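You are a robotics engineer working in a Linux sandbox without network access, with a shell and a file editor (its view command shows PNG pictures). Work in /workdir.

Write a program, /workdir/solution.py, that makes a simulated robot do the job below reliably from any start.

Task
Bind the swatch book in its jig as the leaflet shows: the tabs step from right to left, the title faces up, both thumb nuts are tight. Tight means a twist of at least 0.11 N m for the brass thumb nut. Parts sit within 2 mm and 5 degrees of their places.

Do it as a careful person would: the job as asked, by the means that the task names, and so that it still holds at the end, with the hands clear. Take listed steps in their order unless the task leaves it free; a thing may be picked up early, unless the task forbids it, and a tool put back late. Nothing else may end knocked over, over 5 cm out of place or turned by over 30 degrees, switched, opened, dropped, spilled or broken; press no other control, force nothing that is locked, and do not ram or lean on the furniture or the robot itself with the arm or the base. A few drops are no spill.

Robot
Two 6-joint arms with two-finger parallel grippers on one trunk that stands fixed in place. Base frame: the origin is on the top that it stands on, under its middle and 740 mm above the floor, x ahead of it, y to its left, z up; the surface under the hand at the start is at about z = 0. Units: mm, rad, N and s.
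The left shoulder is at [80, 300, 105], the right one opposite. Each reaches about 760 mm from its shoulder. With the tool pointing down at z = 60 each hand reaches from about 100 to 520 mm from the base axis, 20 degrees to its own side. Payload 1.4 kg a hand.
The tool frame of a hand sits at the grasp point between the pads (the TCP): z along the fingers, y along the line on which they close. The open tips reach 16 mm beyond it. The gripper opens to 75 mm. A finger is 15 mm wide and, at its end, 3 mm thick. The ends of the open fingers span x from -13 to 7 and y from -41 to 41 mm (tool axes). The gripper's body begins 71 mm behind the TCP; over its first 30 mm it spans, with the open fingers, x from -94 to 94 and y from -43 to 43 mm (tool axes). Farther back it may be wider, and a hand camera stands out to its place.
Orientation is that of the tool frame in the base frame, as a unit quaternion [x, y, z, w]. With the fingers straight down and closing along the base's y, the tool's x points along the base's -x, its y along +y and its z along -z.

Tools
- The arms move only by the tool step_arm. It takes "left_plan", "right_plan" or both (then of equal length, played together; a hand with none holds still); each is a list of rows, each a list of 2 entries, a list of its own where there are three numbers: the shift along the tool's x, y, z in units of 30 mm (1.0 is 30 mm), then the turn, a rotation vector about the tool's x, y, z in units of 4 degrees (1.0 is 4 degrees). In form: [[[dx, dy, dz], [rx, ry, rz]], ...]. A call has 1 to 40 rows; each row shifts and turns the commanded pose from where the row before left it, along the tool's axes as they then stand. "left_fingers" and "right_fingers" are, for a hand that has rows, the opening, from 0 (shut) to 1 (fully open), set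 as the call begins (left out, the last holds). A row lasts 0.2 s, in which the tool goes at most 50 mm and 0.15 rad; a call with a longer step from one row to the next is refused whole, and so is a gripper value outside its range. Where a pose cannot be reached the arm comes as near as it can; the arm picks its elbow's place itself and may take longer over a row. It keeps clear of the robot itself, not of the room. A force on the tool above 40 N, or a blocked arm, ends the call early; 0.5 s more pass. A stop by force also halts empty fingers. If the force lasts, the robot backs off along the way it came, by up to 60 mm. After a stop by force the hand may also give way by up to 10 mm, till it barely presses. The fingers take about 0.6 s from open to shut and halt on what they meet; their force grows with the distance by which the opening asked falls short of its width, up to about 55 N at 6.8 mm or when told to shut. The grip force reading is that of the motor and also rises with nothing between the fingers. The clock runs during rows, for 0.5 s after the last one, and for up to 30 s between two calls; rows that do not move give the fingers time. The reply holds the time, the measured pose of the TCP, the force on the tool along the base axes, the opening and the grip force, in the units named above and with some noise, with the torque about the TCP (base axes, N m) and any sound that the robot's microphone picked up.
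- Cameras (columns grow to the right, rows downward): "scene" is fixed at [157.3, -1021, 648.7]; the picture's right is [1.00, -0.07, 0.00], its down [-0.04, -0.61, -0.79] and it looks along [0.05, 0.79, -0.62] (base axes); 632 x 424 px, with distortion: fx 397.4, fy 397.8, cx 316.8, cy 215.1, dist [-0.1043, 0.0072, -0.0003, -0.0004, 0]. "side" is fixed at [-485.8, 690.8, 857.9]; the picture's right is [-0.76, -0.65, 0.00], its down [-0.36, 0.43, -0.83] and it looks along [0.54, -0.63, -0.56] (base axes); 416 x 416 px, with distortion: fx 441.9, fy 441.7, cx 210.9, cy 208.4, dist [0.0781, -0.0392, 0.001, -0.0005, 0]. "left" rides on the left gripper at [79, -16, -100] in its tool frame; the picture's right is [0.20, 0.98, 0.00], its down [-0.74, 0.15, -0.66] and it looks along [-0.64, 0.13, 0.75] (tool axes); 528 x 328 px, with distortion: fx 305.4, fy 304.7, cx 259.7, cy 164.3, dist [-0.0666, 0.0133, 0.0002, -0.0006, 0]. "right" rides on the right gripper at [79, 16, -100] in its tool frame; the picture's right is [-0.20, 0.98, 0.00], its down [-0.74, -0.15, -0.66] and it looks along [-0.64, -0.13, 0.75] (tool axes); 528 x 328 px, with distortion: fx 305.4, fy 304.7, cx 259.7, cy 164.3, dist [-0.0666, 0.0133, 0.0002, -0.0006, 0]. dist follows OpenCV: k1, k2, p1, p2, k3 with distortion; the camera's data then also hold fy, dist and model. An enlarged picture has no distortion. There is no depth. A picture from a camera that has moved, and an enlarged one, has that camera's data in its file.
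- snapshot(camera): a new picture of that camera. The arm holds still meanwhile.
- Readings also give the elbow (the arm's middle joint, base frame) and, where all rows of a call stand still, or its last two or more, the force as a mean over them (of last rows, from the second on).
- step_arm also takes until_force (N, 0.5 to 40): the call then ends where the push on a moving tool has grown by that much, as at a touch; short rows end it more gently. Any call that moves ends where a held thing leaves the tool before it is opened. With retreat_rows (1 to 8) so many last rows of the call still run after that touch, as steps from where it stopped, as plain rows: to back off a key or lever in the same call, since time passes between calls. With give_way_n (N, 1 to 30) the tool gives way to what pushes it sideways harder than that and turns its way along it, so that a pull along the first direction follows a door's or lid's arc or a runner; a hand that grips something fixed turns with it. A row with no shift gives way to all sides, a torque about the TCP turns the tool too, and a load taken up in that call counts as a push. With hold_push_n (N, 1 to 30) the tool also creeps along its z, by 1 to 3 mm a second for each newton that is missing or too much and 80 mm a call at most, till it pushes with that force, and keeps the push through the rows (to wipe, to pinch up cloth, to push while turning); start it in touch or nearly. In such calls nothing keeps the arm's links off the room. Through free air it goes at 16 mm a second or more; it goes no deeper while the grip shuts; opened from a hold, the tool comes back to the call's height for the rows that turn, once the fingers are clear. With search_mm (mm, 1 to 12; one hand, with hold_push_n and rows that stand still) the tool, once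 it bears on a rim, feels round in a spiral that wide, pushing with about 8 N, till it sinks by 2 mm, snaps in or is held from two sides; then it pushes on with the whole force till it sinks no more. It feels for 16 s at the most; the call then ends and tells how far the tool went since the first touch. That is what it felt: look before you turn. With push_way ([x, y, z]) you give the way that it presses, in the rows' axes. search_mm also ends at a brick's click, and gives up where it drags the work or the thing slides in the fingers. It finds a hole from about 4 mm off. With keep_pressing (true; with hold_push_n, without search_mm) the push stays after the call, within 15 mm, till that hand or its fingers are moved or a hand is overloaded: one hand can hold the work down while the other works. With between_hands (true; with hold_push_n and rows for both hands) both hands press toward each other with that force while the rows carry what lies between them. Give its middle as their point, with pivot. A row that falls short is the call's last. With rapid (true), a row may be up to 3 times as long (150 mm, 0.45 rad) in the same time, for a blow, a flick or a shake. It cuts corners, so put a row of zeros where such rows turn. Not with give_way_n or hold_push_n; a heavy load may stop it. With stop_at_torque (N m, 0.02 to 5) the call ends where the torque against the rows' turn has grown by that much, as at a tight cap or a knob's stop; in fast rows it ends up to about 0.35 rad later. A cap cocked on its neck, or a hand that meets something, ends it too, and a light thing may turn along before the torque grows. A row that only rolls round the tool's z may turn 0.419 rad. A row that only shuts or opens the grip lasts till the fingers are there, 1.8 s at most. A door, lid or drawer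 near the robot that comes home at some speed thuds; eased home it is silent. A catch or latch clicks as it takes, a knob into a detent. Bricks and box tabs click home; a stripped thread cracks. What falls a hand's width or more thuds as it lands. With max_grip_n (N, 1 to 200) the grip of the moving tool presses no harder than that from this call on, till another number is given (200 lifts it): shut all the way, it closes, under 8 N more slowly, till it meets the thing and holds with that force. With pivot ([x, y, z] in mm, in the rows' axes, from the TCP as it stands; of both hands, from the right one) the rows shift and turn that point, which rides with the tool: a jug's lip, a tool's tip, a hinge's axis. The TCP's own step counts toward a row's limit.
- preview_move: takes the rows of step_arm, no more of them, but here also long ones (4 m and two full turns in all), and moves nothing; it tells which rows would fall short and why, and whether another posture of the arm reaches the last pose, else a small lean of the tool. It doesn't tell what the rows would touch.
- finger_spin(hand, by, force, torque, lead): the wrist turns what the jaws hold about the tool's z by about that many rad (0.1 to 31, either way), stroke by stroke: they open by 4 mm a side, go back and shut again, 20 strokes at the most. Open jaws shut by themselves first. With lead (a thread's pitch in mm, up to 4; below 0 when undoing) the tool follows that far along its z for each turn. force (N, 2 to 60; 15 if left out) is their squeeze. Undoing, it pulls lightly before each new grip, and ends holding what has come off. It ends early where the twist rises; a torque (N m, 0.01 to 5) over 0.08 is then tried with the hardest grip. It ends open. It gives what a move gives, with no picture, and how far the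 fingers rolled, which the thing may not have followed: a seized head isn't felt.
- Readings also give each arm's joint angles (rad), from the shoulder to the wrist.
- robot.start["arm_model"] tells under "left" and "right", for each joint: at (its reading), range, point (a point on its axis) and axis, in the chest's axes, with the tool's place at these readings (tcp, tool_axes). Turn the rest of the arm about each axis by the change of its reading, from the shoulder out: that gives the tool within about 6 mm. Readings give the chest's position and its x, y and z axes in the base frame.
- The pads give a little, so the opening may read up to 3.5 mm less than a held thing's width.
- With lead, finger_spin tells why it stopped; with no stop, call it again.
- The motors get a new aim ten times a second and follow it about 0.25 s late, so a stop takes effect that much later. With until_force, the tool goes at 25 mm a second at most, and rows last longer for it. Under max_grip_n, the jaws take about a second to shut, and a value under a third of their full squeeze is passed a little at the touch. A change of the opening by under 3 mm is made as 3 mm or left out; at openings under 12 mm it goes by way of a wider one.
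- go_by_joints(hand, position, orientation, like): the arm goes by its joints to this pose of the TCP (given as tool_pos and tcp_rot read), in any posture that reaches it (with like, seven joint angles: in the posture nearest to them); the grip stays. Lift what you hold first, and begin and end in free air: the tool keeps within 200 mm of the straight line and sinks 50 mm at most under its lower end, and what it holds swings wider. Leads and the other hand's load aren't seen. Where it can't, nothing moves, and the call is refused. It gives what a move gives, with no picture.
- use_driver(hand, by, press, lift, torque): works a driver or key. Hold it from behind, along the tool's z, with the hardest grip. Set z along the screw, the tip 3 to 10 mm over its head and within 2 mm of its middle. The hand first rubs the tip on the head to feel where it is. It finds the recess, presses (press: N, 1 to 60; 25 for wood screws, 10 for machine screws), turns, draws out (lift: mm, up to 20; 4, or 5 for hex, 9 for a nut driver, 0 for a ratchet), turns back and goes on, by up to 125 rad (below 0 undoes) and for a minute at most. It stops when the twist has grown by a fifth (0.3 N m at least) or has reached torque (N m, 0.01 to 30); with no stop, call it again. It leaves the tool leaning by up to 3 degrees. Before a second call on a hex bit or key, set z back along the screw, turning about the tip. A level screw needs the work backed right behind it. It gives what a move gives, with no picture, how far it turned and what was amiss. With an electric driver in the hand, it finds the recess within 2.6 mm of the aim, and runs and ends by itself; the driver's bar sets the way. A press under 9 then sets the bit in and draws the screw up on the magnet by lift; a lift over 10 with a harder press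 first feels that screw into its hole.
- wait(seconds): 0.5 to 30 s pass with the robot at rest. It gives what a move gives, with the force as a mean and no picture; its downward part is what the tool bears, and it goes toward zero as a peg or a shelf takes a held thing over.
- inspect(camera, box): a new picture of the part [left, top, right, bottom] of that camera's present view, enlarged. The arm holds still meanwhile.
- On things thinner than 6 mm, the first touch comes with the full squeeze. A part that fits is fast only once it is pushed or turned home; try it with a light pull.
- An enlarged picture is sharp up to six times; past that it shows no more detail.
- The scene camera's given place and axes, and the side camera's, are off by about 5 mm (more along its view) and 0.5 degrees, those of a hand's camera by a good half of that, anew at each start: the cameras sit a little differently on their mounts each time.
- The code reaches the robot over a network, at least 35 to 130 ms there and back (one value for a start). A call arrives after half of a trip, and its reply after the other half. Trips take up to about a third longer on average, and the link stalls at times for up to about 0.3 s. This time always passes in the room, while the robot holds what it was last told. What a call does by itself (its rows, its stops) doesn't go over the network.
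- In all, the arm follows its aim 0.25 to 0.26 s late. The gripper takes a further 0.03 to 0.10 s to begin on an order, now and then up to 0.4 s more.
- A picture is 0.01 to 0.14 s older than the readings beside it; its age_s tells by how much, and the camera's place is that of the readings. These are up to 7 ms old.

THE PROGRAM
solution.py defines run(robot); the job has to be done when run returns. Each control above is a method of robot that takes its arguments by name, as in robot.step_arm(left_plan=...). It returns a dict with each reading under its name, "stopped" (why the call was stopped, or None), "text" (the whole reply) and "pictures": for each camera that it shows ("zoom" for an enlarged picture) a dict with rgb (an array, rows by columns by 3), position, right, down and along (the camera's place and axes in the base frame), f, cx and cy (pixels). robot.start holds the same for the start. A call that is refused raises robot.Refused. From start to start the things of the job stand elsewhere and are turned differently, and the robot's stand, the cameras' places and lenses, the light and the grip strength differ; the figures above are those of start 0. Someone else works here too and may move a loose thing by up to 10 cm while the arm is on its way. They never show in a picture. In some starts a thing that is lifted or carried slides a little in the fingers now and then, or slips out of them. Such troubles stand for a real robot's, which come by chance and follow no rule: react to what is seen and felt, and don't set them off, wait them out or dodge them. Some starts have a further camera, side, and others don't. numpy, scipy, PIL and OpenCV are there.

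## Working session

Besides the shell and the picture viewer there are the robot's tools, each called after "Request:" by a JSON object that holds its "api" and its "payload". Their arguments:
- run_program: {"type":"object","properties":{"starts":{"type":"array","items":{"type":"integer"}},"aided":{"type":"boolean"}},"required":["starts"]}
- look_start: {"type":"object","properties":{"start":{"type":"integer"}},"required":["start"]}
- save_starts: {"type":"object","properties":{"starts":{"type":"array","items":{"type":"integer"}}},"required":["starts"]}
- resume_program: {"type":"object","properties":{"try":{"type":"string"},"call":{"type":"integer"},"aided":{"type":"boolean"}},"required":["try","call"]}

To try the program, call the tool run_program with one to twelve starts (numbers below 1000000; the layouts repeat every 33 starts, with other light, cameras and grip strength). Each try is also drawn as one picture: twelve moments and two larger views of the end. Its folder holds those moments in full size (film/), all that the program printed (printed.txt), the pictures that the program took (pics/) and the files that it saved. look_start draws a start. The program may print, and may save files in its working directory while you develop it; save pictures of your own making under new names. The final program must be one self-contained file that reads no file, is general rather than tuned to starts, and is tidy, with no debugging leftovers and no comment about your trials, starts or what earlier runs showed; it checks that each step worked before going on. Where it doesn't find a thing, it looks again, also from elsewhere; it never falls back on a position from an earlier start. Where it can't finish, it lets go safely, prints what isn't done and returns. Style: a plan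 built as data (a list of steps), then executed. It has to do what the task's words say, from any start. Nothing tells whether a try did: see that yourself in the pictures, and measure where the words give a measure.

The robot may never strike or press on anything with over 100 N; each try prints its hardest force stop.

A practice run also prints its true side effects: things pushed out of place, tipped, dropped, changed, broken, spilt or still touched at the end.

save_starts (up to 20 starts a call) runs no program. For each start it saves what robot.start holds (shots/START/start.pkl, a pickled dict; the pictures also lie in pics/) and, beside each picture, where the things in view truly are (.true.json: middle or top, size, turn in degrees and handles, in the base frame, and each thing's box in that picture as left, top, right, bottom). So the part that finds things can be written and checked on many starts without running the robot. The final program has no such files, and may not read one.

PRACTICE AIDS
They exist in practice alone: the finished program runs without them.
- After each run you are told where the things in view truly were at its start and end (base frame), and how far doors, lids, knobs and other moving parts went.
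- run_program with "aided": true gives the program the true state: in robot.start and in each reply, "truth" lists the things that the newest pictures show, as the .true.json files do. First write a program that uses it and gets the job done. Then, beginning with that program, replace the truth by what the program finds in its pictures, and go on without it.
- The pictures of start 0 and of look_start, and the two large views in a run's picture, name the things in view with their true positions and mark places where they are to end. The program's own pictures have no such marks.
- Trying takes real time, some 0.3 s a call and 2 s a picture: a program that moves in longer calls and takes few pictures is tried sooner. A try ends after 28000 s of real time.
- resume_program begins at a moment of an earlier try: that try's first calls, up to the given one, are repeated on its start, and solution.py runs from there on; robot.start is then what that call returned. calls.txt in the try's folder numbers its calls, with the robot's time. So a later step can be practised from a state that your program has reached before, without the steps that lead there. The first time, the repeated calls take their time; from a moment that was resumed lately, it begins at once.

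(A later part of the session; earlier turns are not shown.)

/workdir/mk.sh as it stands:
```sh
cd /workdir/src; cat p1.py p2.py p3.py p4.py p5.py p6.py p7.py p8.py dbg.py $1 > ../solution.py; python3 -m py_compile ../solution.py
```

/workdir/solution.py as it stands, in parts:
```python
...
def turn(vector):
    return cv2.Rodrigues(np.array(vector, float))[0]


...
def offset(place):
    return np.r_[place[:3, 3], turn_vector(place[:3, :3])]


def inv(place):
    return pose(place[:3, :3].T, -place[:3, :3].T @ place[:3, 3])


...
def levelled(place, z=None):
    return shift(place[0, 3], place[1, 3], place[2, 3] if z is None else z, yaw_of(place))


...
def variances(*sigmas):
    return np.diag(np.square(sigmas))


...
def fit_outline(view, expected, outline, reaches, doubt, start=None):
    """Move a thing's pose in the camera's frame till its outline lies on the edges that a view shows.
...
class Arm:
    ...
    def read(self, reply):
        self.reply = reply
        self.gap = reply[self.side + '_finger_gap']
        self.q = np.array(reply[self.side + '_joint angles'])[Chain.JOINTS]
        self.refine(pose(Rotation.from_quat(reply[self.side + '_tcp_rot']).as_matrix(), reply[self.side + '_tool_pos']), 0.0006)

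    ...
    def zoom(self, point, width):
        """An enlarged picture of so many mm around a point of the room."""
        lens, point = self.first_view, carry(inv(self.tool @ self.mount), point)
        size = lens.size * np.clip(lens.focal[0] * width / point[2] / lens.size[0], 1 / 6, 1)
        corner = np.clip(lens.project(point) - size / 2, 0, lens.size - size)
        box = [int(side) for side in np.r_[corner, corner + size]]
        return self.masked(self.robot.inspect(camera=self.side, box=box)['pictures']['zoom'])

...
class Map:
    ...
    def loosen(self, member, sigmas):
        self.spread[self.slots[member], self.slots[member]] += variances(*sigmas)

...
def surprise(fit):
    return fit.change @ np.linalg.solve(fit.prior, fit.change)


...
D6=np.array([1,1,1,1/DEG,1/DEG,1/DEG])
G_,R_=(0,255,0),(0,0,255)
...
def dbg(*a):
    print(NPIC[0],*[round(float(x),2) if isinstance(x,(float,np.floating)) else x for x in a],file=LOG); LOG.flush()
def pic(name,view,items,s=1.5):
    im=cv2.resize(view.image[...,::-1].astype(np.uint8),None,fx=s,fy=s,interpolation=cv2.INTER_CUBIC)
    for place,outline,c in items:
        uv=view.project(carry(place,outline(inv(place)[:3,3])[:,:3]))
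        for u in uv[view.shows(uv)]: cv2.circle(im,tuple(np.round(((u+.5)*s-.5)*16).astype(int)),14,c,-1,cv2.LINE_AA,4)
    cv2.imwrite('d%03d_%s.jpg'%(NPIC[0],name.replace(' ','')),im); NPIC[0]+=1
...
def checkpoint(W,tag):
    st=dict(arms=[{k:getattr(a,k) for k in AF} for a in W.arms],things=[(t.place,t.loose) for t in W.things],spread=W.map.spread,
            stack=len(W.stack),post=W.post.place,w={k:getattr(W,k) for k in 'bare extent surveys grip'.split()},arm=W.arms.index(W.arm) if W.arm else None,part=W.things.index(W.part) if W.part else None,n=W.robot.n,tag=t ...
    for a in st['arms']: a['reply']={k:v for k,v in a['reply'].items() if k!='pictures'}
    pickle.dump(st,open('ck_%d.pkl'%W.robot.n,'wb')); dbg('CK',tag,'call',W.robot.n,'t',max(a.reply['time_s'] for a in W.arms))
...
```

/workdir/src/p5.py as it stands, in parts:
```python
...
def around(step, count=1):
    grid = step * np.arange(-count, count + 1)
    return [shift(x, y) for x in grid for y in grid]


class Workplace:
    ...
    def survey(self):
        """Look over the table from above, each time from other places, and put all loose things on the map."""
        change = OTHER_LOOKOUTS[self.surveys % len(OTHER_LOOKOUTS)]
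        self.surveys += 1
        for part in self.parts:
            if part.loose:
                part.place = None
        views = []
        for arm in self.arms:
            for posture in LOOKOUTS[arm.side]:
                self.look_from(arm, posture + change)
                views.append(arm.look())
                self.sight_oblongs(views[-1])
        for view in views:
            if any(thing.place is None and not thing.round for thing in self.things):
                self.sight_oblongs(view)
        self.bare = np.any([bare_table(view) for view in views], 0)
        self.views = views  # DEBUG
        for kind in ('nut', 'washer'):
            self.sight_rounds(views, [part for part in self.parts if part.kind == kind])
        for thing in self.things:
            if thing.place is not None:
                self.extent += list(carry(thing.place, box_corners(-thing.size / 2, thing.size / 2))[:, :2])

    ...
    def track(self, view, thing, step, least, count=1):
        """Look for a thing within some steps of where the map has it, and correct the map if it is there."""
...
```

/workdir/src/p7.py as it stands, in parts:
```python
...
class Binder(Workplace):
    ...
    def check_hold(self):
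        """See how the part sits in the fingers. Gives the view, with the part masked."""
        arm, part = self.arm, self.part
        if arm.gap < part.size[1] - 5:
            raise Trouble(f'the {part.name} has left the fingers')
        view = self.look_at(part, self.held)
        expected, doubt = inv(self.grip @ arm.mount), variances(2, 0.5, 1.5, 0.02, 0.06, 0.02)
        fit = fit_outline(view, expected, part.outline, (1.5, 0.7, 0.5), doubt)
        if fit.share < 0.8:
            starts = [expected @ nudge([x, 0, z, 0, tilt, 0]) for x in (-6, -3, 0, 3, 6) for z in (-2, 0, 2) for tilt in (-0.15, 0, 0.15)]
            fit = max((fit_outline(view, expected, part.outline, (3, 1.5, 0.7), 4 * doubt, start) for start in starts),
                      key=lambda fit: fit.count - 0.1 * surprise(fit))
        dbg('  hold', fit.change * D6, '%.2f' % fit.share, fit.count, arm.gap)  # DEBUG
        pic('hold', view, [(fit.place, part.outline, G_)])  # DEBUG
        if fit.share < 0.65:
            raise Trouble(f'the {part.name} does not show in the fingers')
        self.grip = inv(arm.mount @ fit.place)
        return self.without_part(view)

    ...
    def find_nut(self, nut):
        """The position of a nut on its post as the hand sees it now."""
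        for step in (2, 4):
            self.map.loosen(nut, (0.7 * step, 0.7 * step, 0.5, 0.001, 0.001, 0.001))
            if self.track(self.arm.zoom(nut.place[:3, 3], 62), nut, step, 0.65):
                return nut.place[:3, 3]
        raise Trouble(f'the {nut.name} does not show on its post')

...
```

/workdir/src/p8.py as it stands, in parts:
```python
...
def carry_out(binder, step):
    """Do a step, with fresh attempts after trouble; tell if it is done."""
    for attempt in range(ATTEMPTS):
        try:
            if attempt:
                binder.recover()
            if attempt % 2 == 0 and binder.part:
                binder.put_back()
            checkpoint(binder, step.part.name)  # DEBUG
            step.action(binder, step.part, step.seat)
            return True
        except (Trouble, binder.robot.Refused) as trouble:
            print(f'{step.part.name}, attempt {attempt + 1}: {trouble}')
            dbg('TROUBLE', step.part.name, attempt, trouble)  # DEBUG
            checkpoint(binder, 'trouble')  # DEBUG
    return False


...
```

```bash
cd /workdir && python3 - <<'EOF'
def sub(f,a,b):
    s=open(f).read(); assert s.count(a)==1,(f,a,s.count(a)); open(f,'w').write(s.replace(a,b))
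sub('src/p7.py','''        """The position of a nut on its post as the hand sees it now."""
        for step in (2, 4):
            self.map.loosen(nut, (0.7 * step, 0.7 * step, 0.5, 0.001, 0.001, 0.001))
            if self.track(self.arm.zoom(nut.place[:3, 3], 62), nut, step, 0.65):
                return nut.place[:3, 3]
''','''        """The position of a nut on its post as the hand sees it now, which varies a little with the wrist's turn."""
        for step in (2.5, 5):
            view = self.arm.zoom(nut.place[:3, 3], 62)
            expected, doubt = inv(view.camera) @ nut.place, variances(3, 3, 0.5, 0.02, 0.02, 0.01)
            fit = max((fit_outline(view, expected, nut.outline, (step, 1.5, 0.8), doubt, expected @ start) for start in around(step)),
                      key=lambda fit: fit.count - 0.1 * surprise(fit))
            dbg('  nut', fit.change * D6, '%.2f' % fit.share, fit.count); pic('nut', view, [(fit.place, nut.outline, G_)])  # DEBUG
            if fit.share > 0.7:
                nut.place = levelled(view.camera @ fit.place)
                return nut.place[:3, 3]
''')
sub('src/p8.py',"            checkpoint(binder, 'trouble')  # DEBUG\n","            binder.robot.snapshot(camera='scene'); checkpoint(binder, 'trouble')  # DEBUG\n")
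sub('src/p5.py',"        self.views = views  # DEBUG\n","        pickle.dump([(v.arm.side, v.q, v.image.astype(np.uint8), v.hidden) for v in views], open('sv%d.pkl' % self.surveys, 'wb'))  # DEBUG\n")
sub('src/p5.py',"""        for thing in self.things:
            if thing.place is not None:
                self.extent""","""        dbg('SURVEY', [(t.name[:6], None if t.place is None else np.round(offset(t.place) * D6)[[0, 1, 2, 5]].astype(int).tolist()) for t in self.things])  # DEBUG
        for thing in self.things:
            if thing.place is not None:
                self.extent""")
sub('src/p7.py',"        pic('hold', view, [(fit.place, part.outline, G_)])  # DEBUG\n","        if fit.share < 0.85 or np.abs(fit.change[:3]).max() > 2: pic('hold', view, [(fit.place, part.outline, G_)])  # DEBUG\n")
EOF
echo > src/e0.py; sh mk.sh e0.py; python3 -m pyflakes solution.py 2>&1 | head
```

```text
python3.13: No module named pyflakes
```

Request:
{"api": "run_program", "payload": {"starts": [1,2,3,4,5,6,9,11,12,20,27,31]}}

```text
start 1: the program ran to its end; ended at 251 s after 135 calls; force stops 0; side effects: none; picture: runs/031_start1/film.png
truly, at the start (base frame, mm): black swatch board middle [252.0, -369.0, 14.0], turned -159.0 degrees; purple swatch board middle [254.0, 300.0, 14.0], turned 164.0 degrees; blue swatch board middle [399.0, -241.0, 14.0], turned 20.0 degrees; teal swatch board middle [425.0, 240.0, 14.0], turned -15.0 degrees; green swatch board middle [225.0, -287.0, 14.0], turned -161.0 degrees; yellow swatch board middle [277.0, 383.0, 14.0], turned 166.0 degrees; orange swatch board middle [426.0, -322.0, 14.0], turned 17.0 degrees; red swatch board middle [228.0, 206.0, 14.0], turned -18.0 degrees; white swatch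 board middle [284.0, -461.0, 14.0], turned 18.0 degrees; brown front cover middle [449.0, 329.0, 14.0], turned -18.0 degrees; silver washer middle [405.0, -414.0, 14.0], turned -71.0 degrees; brass thumb nut middle [408.0, -68.0, 6.0], turned 165.0 degrees; brass thumb nut middle [397.0, -136.0, 6.0], turned 108.0 degrees; slatted rest middle [340.0, 270.0, 6.0], turned -106.0 degrees; slatted rest middle [340.0, -345.0, 6.0], turned -71.0 degrees; leaflet middle [653.0, -97.0, 133.0], turned -88.0 degrees
truly, at the end (base frame, mm): black swatch board middle [264.0, -20.0, 13.0], turned -90.0 degrees; purple swatch board middle [117.0, 110.0, 2.0], turned -150.0 degrees; blue swatch board middle [399.0, -241.0, 14.0], turned 20.0 degrees; teal swatch board middle [425.0, 240.0, 14.0], turned -15.0 degrees; green swatch board middle [225.0, -287.0, 14.0], turned -161.0 degrees; yellow swatch board middle [277.0, 383.0, 14.0], turned 166.0 degrees; orange swatch board middle [426.0, -322.0, 14.0], turned 17.0 degrees; red swatch board middle [228.0, 206.0, 14.0], turned -18.0 degrees; white swatch board middle [284.0, -461.0, 14.0], turned 18.0 degrees; brown front cover middle [449.0, 329.0, 14.0], turned -18.0 degrees; silver washer middle [355.0, 177.0, 14.0], turned -106.0 degrees; silver washer middle [405.0, -414.0, 14.0], turned -71.0 degrees; brass thumb nut middle [408.0, -68.0, 6.0], turned 165.0 degrees; brass thumb nut middle [397.0, -136.0, 6.0], turned 108.0 degrees; slatted rest middle [339.0, -345.0, 6.0], turned -71.0 degrees; slatted rest middle [340.0, 270.0, 6.0], turned -106.0 degrees
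purple board, attempt 1: row 19 steps farther than a row can; nothing moved
purple board, attempt 2: row 19 steps farther than a row can; nothing moved
purple board, attempt 3: row 19 steps farther than a row can; nothing moved
purple board, attempt 4: row 19 steps farther than a row can; nothing moved
purple board, attempt 5: row 19 steps farther than a row can; nothing moved
purple board, attempt 6: row 19 steps farther than a row can; nothing moved
Not done: purple board, blue board, teal board, green board, yellow board, orange board, red board, white board, front cover, first washer, second washer, first nut, second nut

start 2: the program ran to its end; ended at 584 s after 277 calls; force stops 0; side effects: none; picture: runs/031_start2/film.png
truly, at the start (base frame, mm): black swatch board middle [233.0, -277.0, 14.0], turned 177.0 degrees; purple swatch board middle [222.0, 267.0, 14.0], turned -173.0 degrees; blue swatch board middle [419.0, -217.0, 14.0], turned -4.0 degrees; teal swatch board middle [402.0, 278.0, 14.0], turned 8.0 degrees; green swatch board middle [240.0, -191.0, 14.0], turned 175.0 degrees; yellow swatch board middle [211.0, 352.0, 14.0], turned -171.0 degrees; orange swatch board middle [411.0, -303.0, 14.0], turned -7.0 degrees; red swatch board middle [235.0, 169.0, 14.0], turned 5.0 degrees; white swatch board middle [225.0, -375.0, 14.0], turned -6.0 degrees; brown front cover middle [390.0, 369.0, 14.0], turned 5.0 degrees; silver washer middle [363.0, 192.0, 14.0], turned -83.0 degrees; silver washer middle [355.0, -379.0, 14.0], turned -95.0 degrees; brass thumb nut middle [413.0, -60.0, 6.0], turned -6.0 degrees; brass thumb nut middle [379.0, -121.0, 6.0], turned -160.0 degrees; slatted rest middle [322.0, -290.0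, 6.0], turned -95.0 degrees; slatted rest middle [312.0, 272.0, 6.0], turned -83.0 degrees
truly, at the end (base frame, mm): black swatch board middle [264.0, -20.0, 13.0], turned -91.0 degrees; purple swatch board middle [264.0, -21.0, 16.0], turned -90.0 degrees; blue swatch board middle [264.0, -21.0, 19.0], turned -90.0 degrees; teal swatch board middle [264.0, -21.0, 22.0], turned -91.0 degrees; green swatch board middle [264.0, -20.0, 25.0], turned -91.0 degrees; yellow swatch board middle [211.0, 352.0, 14.0], turned -171.0 degrees; orange swatch board middle [411.0, -303.0, 14.0], turned -7.0 degrees; red swatch board middle [235.0, 169.0, 14.0], turned 5.0 degrees; white swatch board middle [225.0, -375.0, 14.0], turned -6.0 degrees; brown front cover middle [390.0, 369.0, 14.0], turned 5.0 degrees; silver washer middle [363.0, 192.0, 14.0], turned -83.0 degrees; silver washer middle [355.0, -379.0, 14.0], turned -95.0 degrees; brass thumb nut middle [413.0, -60.0, 6.0], turned -6.0 degrees; brass thumb nut middle [379.0, -121.0, 6.0], turned -160.0 degrees; slatted rest middle [312.0, 272.0, 6.0], turned -83.0 degrees; slatted rest middle [322.0, -290.0, 6.0], turned -95.0 degrees
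yellow board, attempt 1: the left arm fell short
yellow board, attempt 2: the left arm fell short
yellow board, attempt 3: the left arm fell short
yellow board, attempt 4: the left arm fell short
yellow board, attempt 5: the left arm fell short
yellow board, attempt 6: the left arm fell short
Not done: yellow board, orange board, red board, white board, front cover, first washer, second washer, first nut, second nut

start 3: the program ran to its end; ended at 543 s after 285 calls; force stops 0; side effects: none; picture: runs/031_start3/film.png
truly, at the start (base frame, mm): black swatch board middle [236.0, -315.0, 14.0], turned -164.0 degrees; purple swatch board middle [236.0, 322.0, 14.0], turned 174.0 degrees; blue swatch board middle [393.0, -199.0, 14.0], turned 15.0 degrees; teal swatch board middle [414.0, 291.0, 14.0], turned -5.0 degrees; green swatch board middle [215.0, -232.0, 14.0], turned -166.0 degrees; yellow swatch board middle [245.0, 407.0, 14.0], turned 176.0 degrees; orange swatch board middle [414.0, -283.0, 14.0], turned 12.0 degrees; red swatch board middle [225.0, 224.0, 14.0], turned -8.0 degrees; white swatch board middle [260.0, -410.0, 14.0], turned 13.0 degrees; brown front cover middle [424.0, 382.0, 14.0], turned -8.0 degrees; silver washer middle [356.0, 217.0, 14.0], turned -96.0 degrees; silver washer middle [385.0, -373.0, 14.0], turned -76.0 degrees; brass thumb nut middle [435.0, 78.0, 6.0], turned 157.0 degrees; brass thumb nut middle [375.0, -16.0, 6.0], turned 18.0 degrees; slatted rest middle [325.0, 306.0, 6.0], turned -96.0 degrees; slatted rest middle [325.0, -299.0, 6.0], turned -76.0 degrees
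truly, at the end (base frame, mm): black swatch board middle [264.0, -20.0, 13.0], turned -90.0 degrees; purple swatch board middle [265.0, -20.0, 16.0], turned -90.0 degrees; blue swatch board middle [265.0, -20.0, 19.0], turned -90.0 degrees; teal swatch board middle [264.0, -19.0, 22.0], turned -90.0 degrees; green swatch board middle [215.0, -232.0, 14.0], turned -166.0 degrees; yellow swatch board middle [245.0, 407.0, 14.0], turned 176.0 degrees; orange swatch board middle [414.0, -283.0, 14.0], turned 12.0 degrees; red swatch board middle [226.0, 224.0, 14.0], turned -8.0 degrees; white swatch board middle [260.0, -410.0, 14.0], turned 13.0 degrees; brown front cover middle [424.0, 382.0, 14.0], turned -8.0 degrees; silver washer middle [356.0, 217.0, 14.0], turned -96.0 degrees; silver washer middle [385.0, -373.0, 14.0], turned -76.0 degrees; brass thumb nut middle [435.0, 78.0, 6.0], turned 157.0 degrees; brass thumb nut middle [375.0, -16.0, 6.0], turned 18.0 degrees; slatted rest middle [325.0, -299.0, 6.0], turned -76.0 degrees; slatted rest middle [325.0, 306.0, 6.0], turned -96.0 degrees
purple board, attempt 1: row 20 steps farther than a row can; nothing moved
purple board, attempt 2: row 20 steps farther than a row can; nothing moved
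green board, attempt 1: the right arm fell short
green board, attempt 2: the right arm fell short
green board, attempt 3: the right arm fell short
green board, attempt 4: the right arm fell short
green board, attempt 5: the right arm fell short
green board, attempt 6: the right arm fell short
Not done: green board, yellow board, orange board, red board, white board, front cover, first washer, second washer, first nut, second nut

start 4: the program ran to its end; ended at 984 s after 488 calls; force stops 0; side effects: swatch front is still touched; picture: runs/031_start4/film.png
truly, at the start (base frame, mm): black swatch board middle [250.0, -519.0, 14.0], turned 178.0 degrees; purple swatch board middle [177.0, 100.0, 14.0], turned 156.0 degrees; blue swatch board middle [435.0, -459.0, 14.0], turned -3.0 degrees; teal swatch board middle [337.0, 17.0, 14.0], turned -23.0 degrees; green swatch board middle [257.0, -434.0, 14.0], turned 176.0 degrees; yellow swatch board middle [211.0, 179.0, 14.0], turned 158.0 degrees; orange swatch board middle [429.0, -545.0, 14.0], turned -6.0 degrees; red swatch board middle [138.0, 10.0, 14.0], turned -26.0 degrees; white swatch board middle [243.0, -617.0, 14.0], turned -5.0 degrees; brown front cover middle [374.0, 101.0, 14.0], turned -26.0 degrees; silver washer middle [260.0, -37.0, 14.0], turned -114.0 degrees; silver washer middle [373.0, -621.0, 14.0], turned -94.0 degrees; brass thumb nut middle [508.0, -212.0, 6.0], turned 168.0 degrees; brass thumb nut middle [378.0, -280.0, 6.0], turned 47.0 degrees; slatted rest middle [340.0, -532.0, 6.0], turned -94.0 degrees; slatted rest middle [257.0, 58.0, 6.0], turned -114.0 degrees
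truly, at the end (base frame, mm): black swatch board middle [265.0, -221.0, 12.0], turned -90.0 degrees; purple swatch board middle [265.0, -220.0, 15.0], turned -90.0 degrees; blue swatch board middle [265.0, -220.0, 18.0], turned -90.0 degrees; teal swatch board middle [265.0, -220.0, 21.0], turned -90.0 degrees; green swatch board middle [265.0, -220.0, 24.0], turned -90.0 degrees; yellow swatch board middle [264.0, -220.0, 27.0], turned -90.0 degrees; orange swatch board middle [265.0, -220.0, 30.0], turned -90.0 degrees; red swatch board middle [265.0, -220.0, 33.0], turned -90.0 degrees; white swatch board middle [264.0, -220.0, 36.0], turned -90.0 degrees; brown front cover middle [204.0, 419.0, 151.0], turned 40.0 degrees; silver washer middle [260.0, -37.0, 14.0], turned -114.0 degrees; silver washer middle [373.0, -621.0, 14.0], turned -94.0 degrees; brass thumb nut middle [508.0, -212.0, 6.0], turned 168.0 degrees; brass thumb nut middle [378.0, -280.0, 6.0], turned 47.0 degrees; slatted rest middle [340.0, -532.0, 6.0], turned -94.0 degrees; back cover middle [264.0, -220.0, 30.0], turned -90.0 degrees
front cover, attempt 1: the book is not clear to see
front cover, attempt 2: the book is not clear to see
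front cover, attempt 3: the left arm fell short
front cover, attempt 4: the left arm cannot reach that far
front cover, attempt 5: the left arm fell short
front cover, attempt 6: the book is not clear to see
While withdrawing: the left arm fell short
Not done: front cover, first washer, second washer, first nut, second nut

start 5: the program ran to its end; ended at 954 s after 489 calls; force stops 0; side effects: none; picture: runs/031_start5/film.png
truly, at the start (base frame, mm): black swatch board middle [197.0, -577.0, 14.0], turned -158.0 degrees; purple swatch board middle [208.0, 121.0, 14.0], turned 168.0 degrees; blue swatch board middle [340.0, -445.0, 14.0], turned 21.0 degrees; teal swatch board middle [382.0, 73.0, 14.0], turned -11.0 degrees; green swatch board middle [167.0, -497.0, 14.0], turned -160.0 degrees; yellow swatch board middle [225.0, 205.0, 14.0], turned 170.0 degrees; orange swatch board middle [370.0, -526.0, 14.0], turned 18.0 degrees; red swatch board middle [188.0, 25.0, 14.0], turned -14.0 degrees; white swatch board middle [232.0, -669.0, 14.0], turned 19.0 degrees; brown front cover middle [400.0, 163.0, 14.0], turned -14.0 degrees; silver washer middle [317.0, 5.0, 14.0], turned -102.0 degrees; silver washer middle [351.0, -618.0, 14.0], turned -70.0 degrees; brass thumb nut middle [464.0, -164.0, 6.0], turned -173.0 degrees; brass thumb nut middle [465.0, -232.0, 6.0], turned -152.0 degrees; back cover middle [264.0, -220.0, 30.0], turned -90.0 degrees; slatted rest middle [295.0, 97.0, 6.0], turned -102.0 degrees
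truly, at the end (base frame, mm): black swatch board middle [265.0, -220.0, 12.0], turned -90.0 degrees; purple swatch board middle [264.0, -220.0, 15.0], turned -89.0 degrees; blue swatch board middle [264.0, -221.0, 18.0], turned -90.0 degrees; teal swatch board middle [264.0, -221.0, 21.0], turned -90.0 degrees; green swatch board middle [264.0, -220.0, 24.0], turned -90.0 degrees; yellow swatch board middle [265.0, -220.0, 27.0], turned -90.0 degrees; orange swatch board middle [265.0, -220.0, 30.0], turned -90.0 degrees; red swatch board middle [264.0, -220.0, 33.0], turned -90.0 degrees; white swatch board middle [265.0, -220.0, 36.0], turned -90.0 degrees; brown front cover middle [102.0, -105.0, 2.0], turned -150.0 degrees; silver washer middle [317.0, 5.0, 14.0], turned -102.0 degrees; silver washer middle [351.0, -618.0, 14.0], turned -70.0 degrees; brass thumb nut middle [464.0, -164.0, 6.0], turned -173.0 degrees; brass thumb nut middle [465.0, -232.0, 6.0], turned -152.0 degrees; slatted rest middle [284.0, -551.0, 6.0], turned -70.0 degrees; back cover middle [264.0, -220.0, 30.0], turned -90.0 degrees
front cover, attempt 1: the book is not clear to see
front cover, attempt 2: the book is not clear to see
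front cover, attempt 3: the book is not clear to see
front cover, attempt 4: the book is not clear to see
front cover, attempt 5: the book is not clear to see
front cover, attempt 6: the book is not clear to see
Not done: front cover, first washer, second washer, first nut, second nut

start 6: the program ran to its end; ended at 708 s after 343 calls; force stops 0; side effects: none; picture: runs/031_start6/film.png
truly, at the start (base frame, mm): black swatch board middle [201.0, -467.0, 14.0], turned 175.0 degrees; purple swatch board middle [165.0, 77.0, 14.0], turned -174.0 degrees; blue swatch board middle [389.0, -416.0, 14.0], turned -6.0 degrees; teal swatch board middle [345.0, 85.0, 14.0], turned 7.0 degrees; green swatch board middle [212.0, -382.0, 14.0], turned 173.0 degrees; yellow swatch board middle [155.0, 162.0, 14.0], turned -172.0 degrees; orange swatch board middle [378.0, -502.0, 14.0], turned -9.0 degrees; red swatch board middle [176.0, -21.0, 14.0], turned 4.0 degrees; white swatch board middle [189.0, -564.0, 14.0], turned -8.0 degrees; brown front cover middle [335.0, 176.0, 14.0], turned 4.0 degrees; silver washer middle [304.0, 0.0, 14.0], turned -84.0 degrees; silver washer middle [319.0, -575.0, 14.0], turned -97.0 degrees; brass thumb nut middle [361.0, -156.0, 6.0], turned 55.0 degrees; brass thumb nut middle [342.0, -262.0, 6.0], turned 171.0 degrees; slatted rest middle [290.0, -484.0, 6.0], turned -97.0 degrees; slatted rest middle [255.0, 81.0, 6.0], turned -84.0 degrees
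truly, at the end (base frame, mm): black swatch board middle [264.0, -219.0, 13.0], turned -90.0 degrees; purple swatch board middle [263.0, -220.0, 16.0], turned -90.0 degrees; blue swatch board middle [264.0, -219.0, 19.0], turned -90.0 degrees; teal swatch board middle [264.0, -220.0, 22.0], turned -90.0 degrees; green swatch board middle [212.0, -382.0, 14.0], turned 173.0 degrees; yellow swatch board middle [155.0, 162.0, 14.0], turned -172.0 degrees; orange swatch board middle [378.0, -502.0, 14.0], turned -9.0 degrees; red swatch board middle [176.0, -21.0, 14.0], turned 4.0 degrees; white swatch board middle [189.0, -564.0, 14.0], turned -8.0 degrees; brown front cover middle [335.0, 176.0, 14.0], turned 4.0 degrees; silver washer middle [304.0, 0.0, 14.0], turned -84.0 degrees; silver washer middle [319.0, -575.0, 14.0], turned -97.0 degrees; brass thumb nut middle [361.0, -156.0, 6.0], turned 55.0 degrees; brass thumb nut middle [342.0, -262.0, 6.0], turned 171.0 degrees; slatted rest middle [290.0, -484.0, 6.0], turned -97.0 degrees; back cover middle [264.0, -220.0, 30.0], turned -90.0 degrees
blue board, attempt 1: the blue board is not where it was
green board, attempt 1: the right arm fell short
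green board, attempt 2: the right arm fell short
green board, attempt 3: the right arm fell short
green board, attempt 4: the right arm fell short
green board, attempt 5: the right arm fell short
green board, attempt 6: the right arm fell short
Not done: green board, yellow board, orange board, red board, white board, front cover, first washer, second washer, first nut, second nut

start 9: the program ran to its end; ended at 480 s after 253 calls; force stops 0; side effects: none; picture: runs/031_start9/film.png
truly, at the start (base frame, mm): black swatch board middle [255.0, -372.0, 14.0], turned -172.0 degrees; purple swatch board middle [247.0, 191.0, 14.0], turned -161.0 degrees; blue swatch board middle [426.0, -278.0, 14.0], turned 7.0 degrees; teal swatch board middle [421.0, 239.0, 14.0], turned 20.0 degrees; green swatch board middle [245.0, -286.0, 14.0], turned -174.0 degrees; yellow swatch board middle [219.0, 273.0, 14.0], turned -159.0 degrees; orange swatch board middle [435.0, -364.0, 14.0], turned 4.0 degrees; red swatch board middle [279.0, 99.0, 14.0], turned 17.0 degrees; white swatch board middle [266.0, -469.0, 14.0], turned 5.0 degrees; brown front cover middle [391.0, 326.0, 14.0], turned 17.0 degrees; silver washer middle [400.0, 147.0, 14.0], turned -71.0 degrees; silver washer middle [394.0, -449.0, 14.0], turned -84.0 degrees; brass thumb nut middle [375.0, -57.0, 6.0], turned -57.0 degrees; brass thumb nut middle [430.0, -90.0, 6.0], turned 148.0 degrees; slatted rest middle [334.0, 215.0, 6.0], turned -71.0 degrees; slatted rest middle [345.0, -368.0, 6.0], turned -84.0 degrees
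truly, at the end (base frame, mm): black swatch board middle [264.0, -119.0, 13.0], turned -90.0 degrees; purple swatch board middle [264.0, -120.0, 16.0], turned -90.0 degrees; blue swatch board middle [264.0, -119.0, 19.0], turned -89.0 degrees; teal swatch board middle [264.0, -120.0, 22.0], turned -90.0 degrees; green swatch board middle [245.0, -286.0, 14.0], turned -174.0 degrees; yellow swatch board middle [219.0, 273.0, 14.0], turned -159.0 degrees; orange swatch board middle [435.0, -364.0, 14.0], turned 4.0 degrees; red swatch board middle [279.0, 99.0, 14.0], turned 17.0 degrees; white swatch board middle [266.0, -469.0, 14.0], turned 5.0 degrees; brown front cover middle [391.0, 326.0, 14.0], turned 17.0 degrees; silver washer middle [400.0, 147.0, 14.0], turned -71.0 degrees; silver washer middle [394.0, -449.0, 14.0], turned -84.0 degrees; brass thumb nut middle [375.0, -57.0, 6.0], turned -57.0 degrees; brass thumb nut middle [430.0, -90.0, 6.0], turned 148.0 degrees; slatted rest middle [345.0, -368.0, 6.0], turned -84.0 degrees; slatted rest middle [334.0, 215.0, 6.0], turned -71.0 degrees
green board, attempt 1: the right arm fell short
green board, attempt 2: the right arm fell short
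green board, attempt 3: the right arm fell short
green board, attempt 4: the right arm fell short
green board, attempt 5: the right arm fell short
green board, attempt 6: the right arm fell short
Not done: green board, yellow board, orange board, red board, white board, front cover, first washer, second washer, first nut, second nut

start 11: the program ran to its end; ended at 721 s after 362 calls; force stops 0; side effects: none; picture: runs/031_start11/film.png
truly, at the start (base frame, mm): black swatch board middle [223.0, -461.0, 14.0], turned -159.0 degrees; purple swatch board middle [223.0, 206.0, 14.0], turned 173.0 degrees; blue swatch board middle [368.0, -331.0, 14.0], turned 20.0 degrees; teal swatch board middle [401.0, 173.0, 14.0], turned -6.0 degrees; green swatch board middle [194.0, -380.0, 14.0], turned -161.0 degrees; yellow swatch board middle [233.0, 291.0, 14.0], turned 175.0 degrees; orange swatch board middle [397.0, -412.0, 14.0], turned 17.0 degrees; red swatch board middle [212.0, 108.0, 14.0], turned -9.0 degrees; white swatch board middle [256.0, -553.0, 14.0], turned 18.0 degrees; brown front cover middle [411.0, 264.0, 14.0], turned -9.0 degrees; silver washer middle [342.0, 99.0, 14.0], turned -97.0 degrees; silver washer middle [376.0, -504.0, 14.0], turned -71.0 degrees; brass thumb nut middle [508.0, 57.0, 6.0], turned 154.0 degrees; brass thumb nut middle [368.0, -219.0, 6.0], turned 16.0 degrees; slatted rest middle [312.0, 189.0, 6.0], turned -97.0 degrees; slatted rest middle [310.0, -436.0, 6.0], turned -71.0 degrees
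truly, at the end (base frame, mm): black swatch board middle [264.0, -121.0, 13.0], turned -90.0 degrees; purple swatch board middle [265.0, -121.0, 16.0], turned -90.0 degrees; blue swatch board middle [265.0, -120.0, 19.0], turned -90.0 degrees; teal swatch board middle [265.0, -121.0, 22.0], turned -90.0 degrees; green swatch board middle [264.0, -121.0, 25.0], turned -90.0 degrees; yellow swatch board middle [233.0, 291.0, 14.0], turned 175.0 degrees; orange swatch board middle [397.0, -412.0, 14.0], turned 17.0 degrees; red swatch board middle [212.0, 108.0, 14.0], turned -9.0 degrees; white swatch board middle [256.0, -553.0, 14.0], turned 18.0 degrees; brown front cover middle [411.0, 264.0, 14.0], turned -9.0 degrees; silver washer middle [342.0, 99.0, 14.0], turned -97.0 degrees; silver washer middle [376.0, -504.0, 14.0], turned -71.0 degrees; brass thumb nut middle [508.0, 57.0, 6.0], turned 154.0 degrees; brass thumb nut middle [368.0, -219.0, 6.0], turned 16.0 degrees; slatted rest middle [310.0, -436.0, 6.0], turned -71.0 degrees; slatted rest middle [312.0, 189.0, 6.0], turned -97.0 degrees
teal board, attempt 1: the teal board sticks on the posts
yellow board, attempt 1: the left arm fell short
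yellow board, attempt 2: the left arm fell short
yellow board, attempt 3: the left arm fell short
yellow board, attempt 4: the left arm fell short
yellow board, attempt 5: the left arm fell short
yellow board, attempt 6: the left arm fell short
Not done: yellow board, orange board, red board, white board, front cover, first washer, second washer, first nut, second nut

start 12: the program ran to its end; ended at 160 s after 84 calls; force stops 0; side effects: none; picture: runs/031_start12/film.png
truly, at the start (base frame, mm): black swatch board middle [218.0, -286.0, 14.0], turned 178.0 degrees; purple swatch board middle [250.0, 334.0, 14.0], turned -166.0 degrees; blue swatch board middle [404.0, -225.0, 14.0], turned -3.0 degrees; teal swatch board middle [428.0, 365.0, 14.0], turned 15.0 degrees; green swatch board middle [225.0, -200.0, 14.0], turned 176.0 degrees; yellow swatch board middle [230.0, 418.0, 14.0], turned -164.0 degrees; orange swatch board middle [397.0, -311.0, 14.0], turned -6.0 degrees; red swatch board middle [273.0, 239.0, 14.0], turned 12.0 degrees; white swatch board middle [212.0, -384.0, 14.0], turned -5.0 degrees; brown front cover middle [406.0, 455.0, 14.0], turned 12.0 degrees; silver washer middle [398.0, 276.0, 14.0], turned -76.0 degrees; silver washer middle [342.0, -387.0, 14.0], turned -94.0 degrees; brass thumb nut middle [361.0, -1.0, 6.0], turned 109.0 degrees; brass thumb nut middle [442.0, -91.0, 6.0], turned -104.0 degrees; slatted rest middle [339.0, 350.0, 6.0], turned -76.0 degrees; slatted rest middle [308.0, -298.0, 6.0], turned -94.0 degrees
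truly, at the end (base frame, mm): black swatch board middle [218.0, -286.0, 14.0], turned 178.0 degrees; purple swatch board middle [250.0, 334.0, 14.0], turned -166.0 degrees; blue swatch board middle [404.0, -225.0, 14.0], turned -3.0 degrees; teal swatch board middle [428.0, 365.0, 14.0], turned 15.0 degrees; green swatch board middle [225.0, -200.0, 14.0], turned 176.0 degrees; yellow swatch board middle [230.0, 418.0, 14.0], turned -164.0 degrees; orange swatch board middle [397.0, -311.0, 14.0], turned -6.0 degrees; red swatch board middle [273.0, 239.0, 14.0], turned 12.0 degrees; white swatch board middle [212.0, -384.0, 14.0], turned -5.0 degrees; brown front cover middle [406.0, 455.0, 14.0], turned 12.0 degrees; silver washer middle [398.0, 276.0, 14.0], turned -76.0 degrees; silver washer middle [342.0, -387.0, 14.0], turned -94.0 degrees; brass thumb nut middle [361.0, -1.0, 6.0], turned 109.0 degrees; brass thumb nut middle [442.0, -91.0, 6.0], turned -104.0 degrees; slatted rest middle [339.0, 350.0, 6.0], turned -76.0 degrees; slatted rest middle [308.0, -298.0, 6.0], turned -94.0 degrees
black board, attempt 1: the right arm fell short
black board, attempt 2: the right arm fell short
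black board, attempt 3: the right arm fell short
black board, attempt 4: the right arm fell short
black board, attempt 5: the right arm fell short
black board, attempt 6: the right arm fell short
Not done: black board, purple board, blue board, teal board, green board, yellow board, orange board, red board, white board, front cover, first washer, second washer, first nut, second nut

start 20: the program ran to its end; ended at 136 s after 57 calls; force stops 0; side effects: none; picture: runs/031_start20/film.png
truly, at the start (base frame, mm): black swatch board middle [527.0, -463.0, 14.0], turned -129.0 degrees; purple swatch board middle [165.0, 20.0, 14.0], turned -139.0 degrees; blue swatch board middle [591.0, -278.0, 14.0], turned 50.0 degrees; teal swatch board middle [308.0, 129.0, 14.0], turned 42.0 degrees; green swatch board middle [463.0, -406.0, 14.0], turned -131.0 degrees; yellow swatch board middle [108.0, 84.0, 14.0], turned -137.0 degrees; orange swatch board middle [655.0, -335.0, 14.0], turned 47.0 degrees; red swatch board middle [229.0, -54.0, 14.0], turned 39.0 degrees; white swatch board middle [601.0, -527.0, 14.0], turned 48.0 degrees; brown front cover middle [248.0, 198.0, 14.0], turned 39.0 degrees; silver washer middle [323.0, 36.0, 14.0], turned -49.0 degrees; silver washer middle [683.0, -426.0, 14.0], turned -41.0 degrees; brass thumb nut middle [443.0, -98.0, 6.0], turned -34.0 degrees; brass thumb nut middle [495.0, -199.0, 6.0], turned -99.0 degrees; binding post carton middle [339.0, 453.0, 30.0], turned -48.0 degrees; slatted rest middle [236.0, 74.0, 6.0], turned -49.0 degrees
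truly, at the end (base frame, mm): black swatch board middle [527.0, -463.0, 14.0], turned -129.0 degrees; purple swatch board middle [165.0, 20.0, 14.0], turned -139.0 degrees; blue swatch board middle [591.0, -278.0, 14.0], turned 50.0 degrees; teal swatch board middle [308.0, 129.0, 14.0], turned 42.0 degrees; green swatch board middle [463.0, -406.0, 14.0], turned -131.0 degrees; yellow swatch board middle [108.0, 84.0, 14.0], turned -137.0 degrees; orange swatch board middle [655.0, -335.0, 14.0], turned 47.0 degrees; red swatch board middle [229.0, -54.0, 14.0], turned 39.0 degrees; white swatch board middle [601.0, -527.0, 14.0], turned 48.0 degrees; brown front cover middle [248.0, 198.0, 14.0], turned 39.0 degrees; silver washer middle [323.0, 36.0, 14.0], turned -49.0 degrees; silver washer middle [683.0, -426.0, 14.0], turned -41.0 degrees; brass thumb nut middle [443.0, -98.0, 6.0], turned -34.0 degrees; brass thumb nut middle [495.0, -199.0, 6.0], turned -99.0 degrees; binding post carton middle [339.0, 453.0, 30.0], turned -48.0 degrees; back cover middle [342.0, -181.0, 30.0], turned -45.0 degrees
black board, attempt 1: no arm can bring the black board to the jig
black board, attempt 2: no arm can bring the black board to the jig
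black board, attempt 3: no arm can bring the black board to the jig
black board, attempt 4: no arm can bring the black board to the jig
black board, attempt 5: no arm can bring the black board to the jig
black board, attempt 6: no arm can bring the black board to the jig
Not done: black board, purple board, blue board, teal board, green board, yellow board, orange board, red board, white board, front cover, first washer, second washer, first nut, second nut

start 27: the program ran to its end; ended at 192 s after 88 calls; force stops 0; side effects: none; picture: runs/031_start27/film.png
truly, at the start (base frame, mm): black swatch board middle [230.0, -270.0, 14.0], turned -174.0 degrees; purple swatch board middle [252.0, 345.0, 14.0], turned 168.0 degrees; blue swatch board middle [404.0, -184.0, 14.0], turned 5.0 degrees; teal swatch board middle [425.0, 295.0, 14.0], turned -11.0 degrees; green swatch board middle [224.0, -184.0, 14.0], turned -176.0 degrees; yellow swatch board middle [269.0, 429.0, 14.0], turned 170.0 degrees; orange swatch board middle [410.0, -269.0, 14.0], turned 2.0 degrees; red swatch board middle [231.0, 249.0, 14.0], turned -14.0 degrees; white swatch board middle [237.0, -368.0, 14.0], turned 3.0 degrees; brown front cover middle [444.0, 385.0, 14.0], turned -14.0 degrees; silver washer middle [359.0, 228.0, 14.0], turned -102.0 degrees; silver washer middle [366.0, -353.0, 14.0], turned -86.0 degrees; brass thumb nut middle [504.0, 5.0, 6.0], turned -105.0 degrees; slatted rest middle [338.0, 320.0, 6.0], turned -102.0 degrees; slatted rest middle [320.0, -270.0, 6.0], turned -86.0 degrees; cloth offcut carton middle [675.0, -410.0, 55.0], turned -88.0 degrees
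truly, at the end (base frame, mm): black swatch board middle [230.0, -270.0, 14.0], turned -174.0 degrees; purple swatch board middle [252.0, 345.0, 14.0], turned 168.0 degrees; blue swatch board middle [404.0, -184.0, 14.0], turned 5.0 degrees; teal swatch board middle [425.0, 295.0, 14.0], turned -11.0 degrees; green swatch board middle [224.0, -184.0, 14.0], turned -176.0 degrees; yellow swatch board middle [269.0, 429.0, 14.0], turned 170.0 degrees; orange swatch board middle [410.0, -269.0, 14.0], turned 2.0 degrees; red swatch board middle [231.0, 249.0, 14.0], turned -14.0 degrees; white swatch board middle [237.0, -368.0, 14.0], turned 3.0 degrees; brown front cover middle [444.0, 385.0, 14.0], turned -14.0 degrees; silver washer middle [359.0, 228.0, 14.0], turned -102.0 degrees; silver washer middle [366.0, -353.0, 14.0], turned -86.0 degrees; brass thumb nut middle [504.0, 5.0, 6.0], turned -105.0 degrees; brass thumb nut middle [382.0, 45.0, 6.0], turned 38.0 degrees; slatted rest middle [320.0, -270.0, 6.0], turned -86.0 degrees; slatted rest middle [338.0, 320.0, 6.0], turned -102.0 degrees
black board, attempt 1: the right arm fell short
black board, attempt 2: the right arm fell short
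black board, attempt 3: the right arm fell short
black board, attempt 4: the right arm fell short
black board, attempt 5: the right arm fell short
black board, attempt 6: the right arm fell short
Not done: black board, purple board, blue board, teal board, green board, yellow board, orange board, red board, white board, front cover, first washer, second washer, first nut, second nut

start 31: the program ran to its end; ended at 111 s after 54 calls; force stops 0; side effects: none; picture: runs/031_start31/film.png
truly, at the start (base frame, mm): black swatch board middle [43.0, -544.0, 14.0], turned -170.0 degrees; purple swatch board middle [171.0, 35.0, 14.0], turned -171.0 degrees; blue swatch board middle [211.0, -445.0, 14.0], turned 9.0 degrees; teal swatch board middle [351.0, 51.0, 14.0], turned 10.0 degrees; green swatch board middle [31.0, -459.0, 14.0], turned -172.0 degrees; yellow swatch board middle [158.0, 120.0, 14.0], turned -169.0 degrees; orange swatch board middle [222.0, -530.0, 14.0], turned 6.0 degrees; red swatch board middle [186.0, -62.0, 14.0], turned 7.0 degrees; white swatch board middle [57.0, -641.0, 14.0], turned 7.0 degrees; brown front cover middle [337.0, 142.0, 14.0], turned 7.0 degrees; silver washer middle [314.0, -35.0, 14.0], turned -81.0 degrees; silver washer middle [185.0, -616.0, 14.0], turned -82.0 degrees; brass thumb nut middle [350.0, -159.0, 6.0], turned 72.0 degrees; brass thumb nut middle [300.0, -202.0, 6.0], turned -115.0 degrees; leaflet middle [549.0, -221.0, 133.0], turned -90.0 degrees; binding post carton middle [610.0, 230.0, 30.0], turned -93.0 degrees
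truly, at the end (base frame, mm): black swatch board middle [43.0, -544.0, 14.0], turned -170.0 degrees; purple swatch board middle [171.0, 35.0, 14.0], turned -171.0 degrees; blue swatch board middle [211.0, -445.0, 14.0], turned 9.0 degrees; teal swatch board middle [351.0, 51.0, 14.0], turned 10.0 degrees; green swatch board middle [31.0, -459.0, 14.0], turned -172.0 degrees; yellow swatch board middle [158.0, 120.0, 14.0], turned -169.0 degrees; orange swatch board middle [222.0, -530.0, 14.0], turned 6.0 degrees; red swatch board middle [186.0, -62.0, 14.0], turned 7.0 degrees; white swatch board middle [57.0, -641.0, 14.0], turned 7.0 degrees; brown front cover middle [337.0, 142.0, 14.0], turned 7.0 degrees; silver washer middle [314.0, -35.0, 14.0], turned -81.0 degrees; silver washer middle [185.0, -616.0, 14.0], turned -82.0 degrees; brass thumb nut middle [350.0, -159.0, 6.0], turned 72.0 degrees; brass thumb nut middle [300.0, -202.0, 6.0], turned -115.0 degrees; slatted rest middle [133.0, -537.0, 6.0], turned -82.0 degrees; back cover middle [164.0, -220.0, 30.0], turned -90.0 degrees
black board, attempt 1: no arm can bring the black board to the jig
black board, attempt 2: no arm can bring the black board to the jig
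black board, attempt 3: no arm can bring the black board to the jig
black board, attempt 4: no arm can bring the black board to the jig
black board, attempt 5: no arm can bring the black board to the jig
black board, attempt 6: no arm can bring the black board to the jig
Not done: black board, purple board, blue board, teal board, green board, yellow board, orange board, red board, white board, front cover, first washer, second washer, first nut, second nut
```

```bash
cd /workdir; for s in 2 3 4 6 9 11 12 27; do echo == $s; grep -B3 -m1 "TEXT right \[\"\|TEXT left \[\"\|out of reach" runs/031_start$s/log.txt | grep -v -E "crept" | cut -c1-330; grep "TEXT" runs/031_start$s/log.txt | sed -n 2p | cut -c1-330; done
```

```text
== 2
40   seated [ 0.61 -0.74  1.39 -0.04 -0.04 -0.63]
40 CK yellow board call 251 t 545.7
40 route yellow board [ 203.91  352.62   13.7    -0.14   -1.32 -170.31] left [13.  0.  0.  0.  0.  0.] [ 422.   64. -135.] t 500.0
40 TEXT left ["left hand out of reach, approached as far as the arm can: row 8 (row 8: the arm would meet the robot's body; short by 6.0 mm and 0.017 rad)"] [-0.3  -0.36  2.3   1.15  1.58 -0.17] [-0.29 -0.35  2.33  1.11  1.6  -0.18]
40 TEXT left ["left hand out of reach, approached as far as the arm can: row 3 (row 3: the arm would meet the robot's body; short by 6.0 mm and 0.0 rad)"] [-0.3  -0.36  2.3   1.16  1.58 -0.16] [-0.3  -0.35  2.33  1.11  1.57 -0.15]
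== 3
39 CK green board call 247 t 483.6
39 route green board [ 219.48 -237.66   11.94   -0.      0.06 -165.86] right [25.  0.  0.  0.  0.  0.] None t 338.8
39   track green board [-0.57 -0.4   2.39 -0.09 -0.03 -0.22] 0.98 118 s3 sd [2.24 1.89 1.55] [0.17 0.06 0.27] True
40 TEXT right ["right hand out of reach, approached as far as the arm can: row 5 (row 5: the arm would meet the robot's body; short by 5.0 mm and 0.017 rad)"] [ 0.39 -0.32  2.39  1.04  1.58  0.11] [ 0.4  -0.29  2.45  0.95  1.6   0.13]
41 TEXT right ["right hand out of reach, approached as far as the arm can: row 6 (row 6: the arm would meet the robot's body; short by 4.0 mm and 0.0 rad)"] [ 0.38 -0.32  2.39  1.04  1.58  0.11] [ 0.4  -0.29  2.45  0.95  1.6   0.13]
== 4
79 TROUBLE front cover 1 the book is not clear to see
79 CK trouble call 428 t 883.2
79   hold [ 0.07  0.02  0.01  0.1  -0.02  0.03] 0.96 100 42.8
79 TEXT left ["left hand out of reach, approached as far as the arm can: row 9 (row 9: the arm would meet the robot's body; short by 28.0 mm and 0.017 rad)"] [1.5  0.31 1.66 0.79 1.72 0.39] [1.51 0.36 1.82 0.57 1.74 0.42]
89 TEXT left ["left hand out of reach, approached as far as the arm can: row 12 (row 12: the arm would meet the robot's body; short by 6.0 mm and 0.0 rad)"] [1.49 0.39 1.64 0.77 1.69 0.4 ] [1.49 0.42 1.67 0.7  1.71 0.42]
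== 6
40 route green board [ 225.92 -383.01   12.03    0.01   -0.06  174.23] right [25.  0.  0.  0.  0.  0.] None t 647.9
40   track green board [ 2.74  1.04 -2.24 -0.15 -0.5  -0.33] 0.98 116 s2 sd [4.95 4.42 2.35] [0.21 0.06 0.31] True
41 TEXT right ["right hand out of reach, approached as far as the arm can: row 8 (row 8: the arm would meet the robot's body; short by 4.0 mm and 0.035 rad)"] [-0.48 -0.21  2.35  1.05  1.57 -0.34] [-0.46 -0.18  2.38  1.    1.6  -0.32]
42 TEXT right ["right hand out of reach, approached as far as the arm can: row 8 (row 8: the arm would meet the robot's body; short by 4.0 mm and 0.035 rad)"] [-0.47 -0.2   2.35  1.05  1.57 -0.33] [-0.46 -0.18  2.38  1.    1.6  -0.32]
== 9
40 CK green board call 213 t 412.9
40 route green board [ 246.15 -295.54   11.97   -0.02    0.01 -173.98] right [25.  0.  0.  0.  0.  0.] None t 330.2
40   track green board [ 1.09 -1.57 -0.61 -0.02 -0.37  0.  ] 0.98 117 s1 sd [2.38 1.9  1.36] [0.16 0.06 0.26] True
41 TEXT right ["right hand out of reach, approached as far as the arm can: row 7 (row 7: the arm would meet the robot's body; short by 5.0 mm and 0.035 rad)"] [ 0.02 -0.23  2.35  0.99  1.56 -0.01] [ 0.04 -0.2   2.39  0.94  1.58  0.01]
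42 TEXT right ["right hand out of reach, approached as far as the arm can: row 6 (row 6: the arm would meet the robot's body; short by 4.0 mm and 0.017 rad)"] [ 0.02 -0.23  2.35  1.    1.55 -0.02] [ 0.03 -0.21  2.39  0.94  1.58  0.01]
== 11
57 CK yellow board call 324 t 658.4
57 route yellow board [237.98 295.83  11.99   0.06   0.04 175.97] left [13.  0.  0.  0.  0.  0.] [ 114.  -90. -165.] t 606.2
57   track yellow board [ 3.09  0.76 -0.27  0.12 -0.85 -0.13] 0.97 115 s4 sd [3.42 2.23 2.32] [0.19 0.06 0.31] True
58 TEXT left ["left hand out of reach, approached as far as the arm can: row 5 (row 5: the arm would meet the robot's body; short by 5.0 mm and 0.0 rad)"] [ 0.09 -0.28  2.35  1.02  1.57  0.01] [ 0.11 -0.23  2.43  0.92  1.59  0.03]
59 TEXT left ["left hand out of reach, approached as far as the arm can: row 4 (row 4: the arm would meet the robot's body; short by 4.0 mm and 0.017 rad)"] [ 0.09 -0.27  2.34  1.03  1.57 -0.  ] [ 0.1  -0.23  2.41  0.93  1.59  0.02]
== 12
0 route black board [ 216.11 -294.7    12.      0.     -0.07  178.33] right [13.  0.  0.  0.  0.  0.] None t 101.6
0   track black board [ 3.16 -0.05 -2.13  0.21 -0.68 -0.28] 0.99 107 s2 sd [5.13 4.11 2.42] [0.2  0.06 0.35] True
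1 TEXT right ["right hand out of reach, approached as far as the arm can: row 6 (row 6: the arm would meet the robot's body; short by 5.0 mm and 0.0 rad)"] [ 0.02 -0.28  2.35  1.06  1.55  0.04] [ 0.04 -0.24  2.42  0.98  1.58  0.06]
2 TEXT right ["right hand out of reach, approached as far as the arm can: row 5 (row 5: the arm would meet the robot's body; short by 4.0 mm and 0.0 rad)"] [ 0.02 -0.28  2.34  1.09  1.56  0.04] [ 0.04 -0.24  2.42  0.98  1.58  0.06]
== 27
0 SURVEY [('jig', [270, 28, 0, -92]), ('black ', [228, -281, 12, -175]), ('purple', [264, 341, 12, 166]), ('blue b', [405, -187, 12, 4]), ('teal b', [441, 299, 12, -12]), ('green ', [225, -195, 12, -177]), ('yellow', [284, 426, 12, 168]), ('orange', [409, -273, 12, 1]), ('red bo', [244, 256, 12, -16]), ('white ', [232, -368, 12,
0 route black board [ 228.25 -281.26   11.99    0.01    0.   -175.3 ] right [13.  0.  0.  0.  0.  0.] None t 128.1
0   track black board [ 4.52 -3.09 -4.48  0.46 -1.22  0.63] 0.95 104 s9 sd [5.02 4.2  2.6 ] [0.21 0.06 0.35] True
1 TEXT right ["right hand out of reach, approached as far as the arm can: row 8 (row 8: the arm would meet the robot's body; short by 5.0 mm and 0.017 rad)"] [ 0.13 -0.25  2.37  0.99  1.57  0.03] [ 0.15 -0.23  2.41  0.94  1.6   0.05]
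2 TEXT right ["right hand out of reach, approached as far as the arm can: row 7 (row 7: the arm would meet the robot's body; short by 4.0 mm and 0.017 rad)"] [ 0.14 -0.25  2.36  1.    1.57  0.02] [ 0.16 -0.22  2.4   0.94  1.6   0.04]
```

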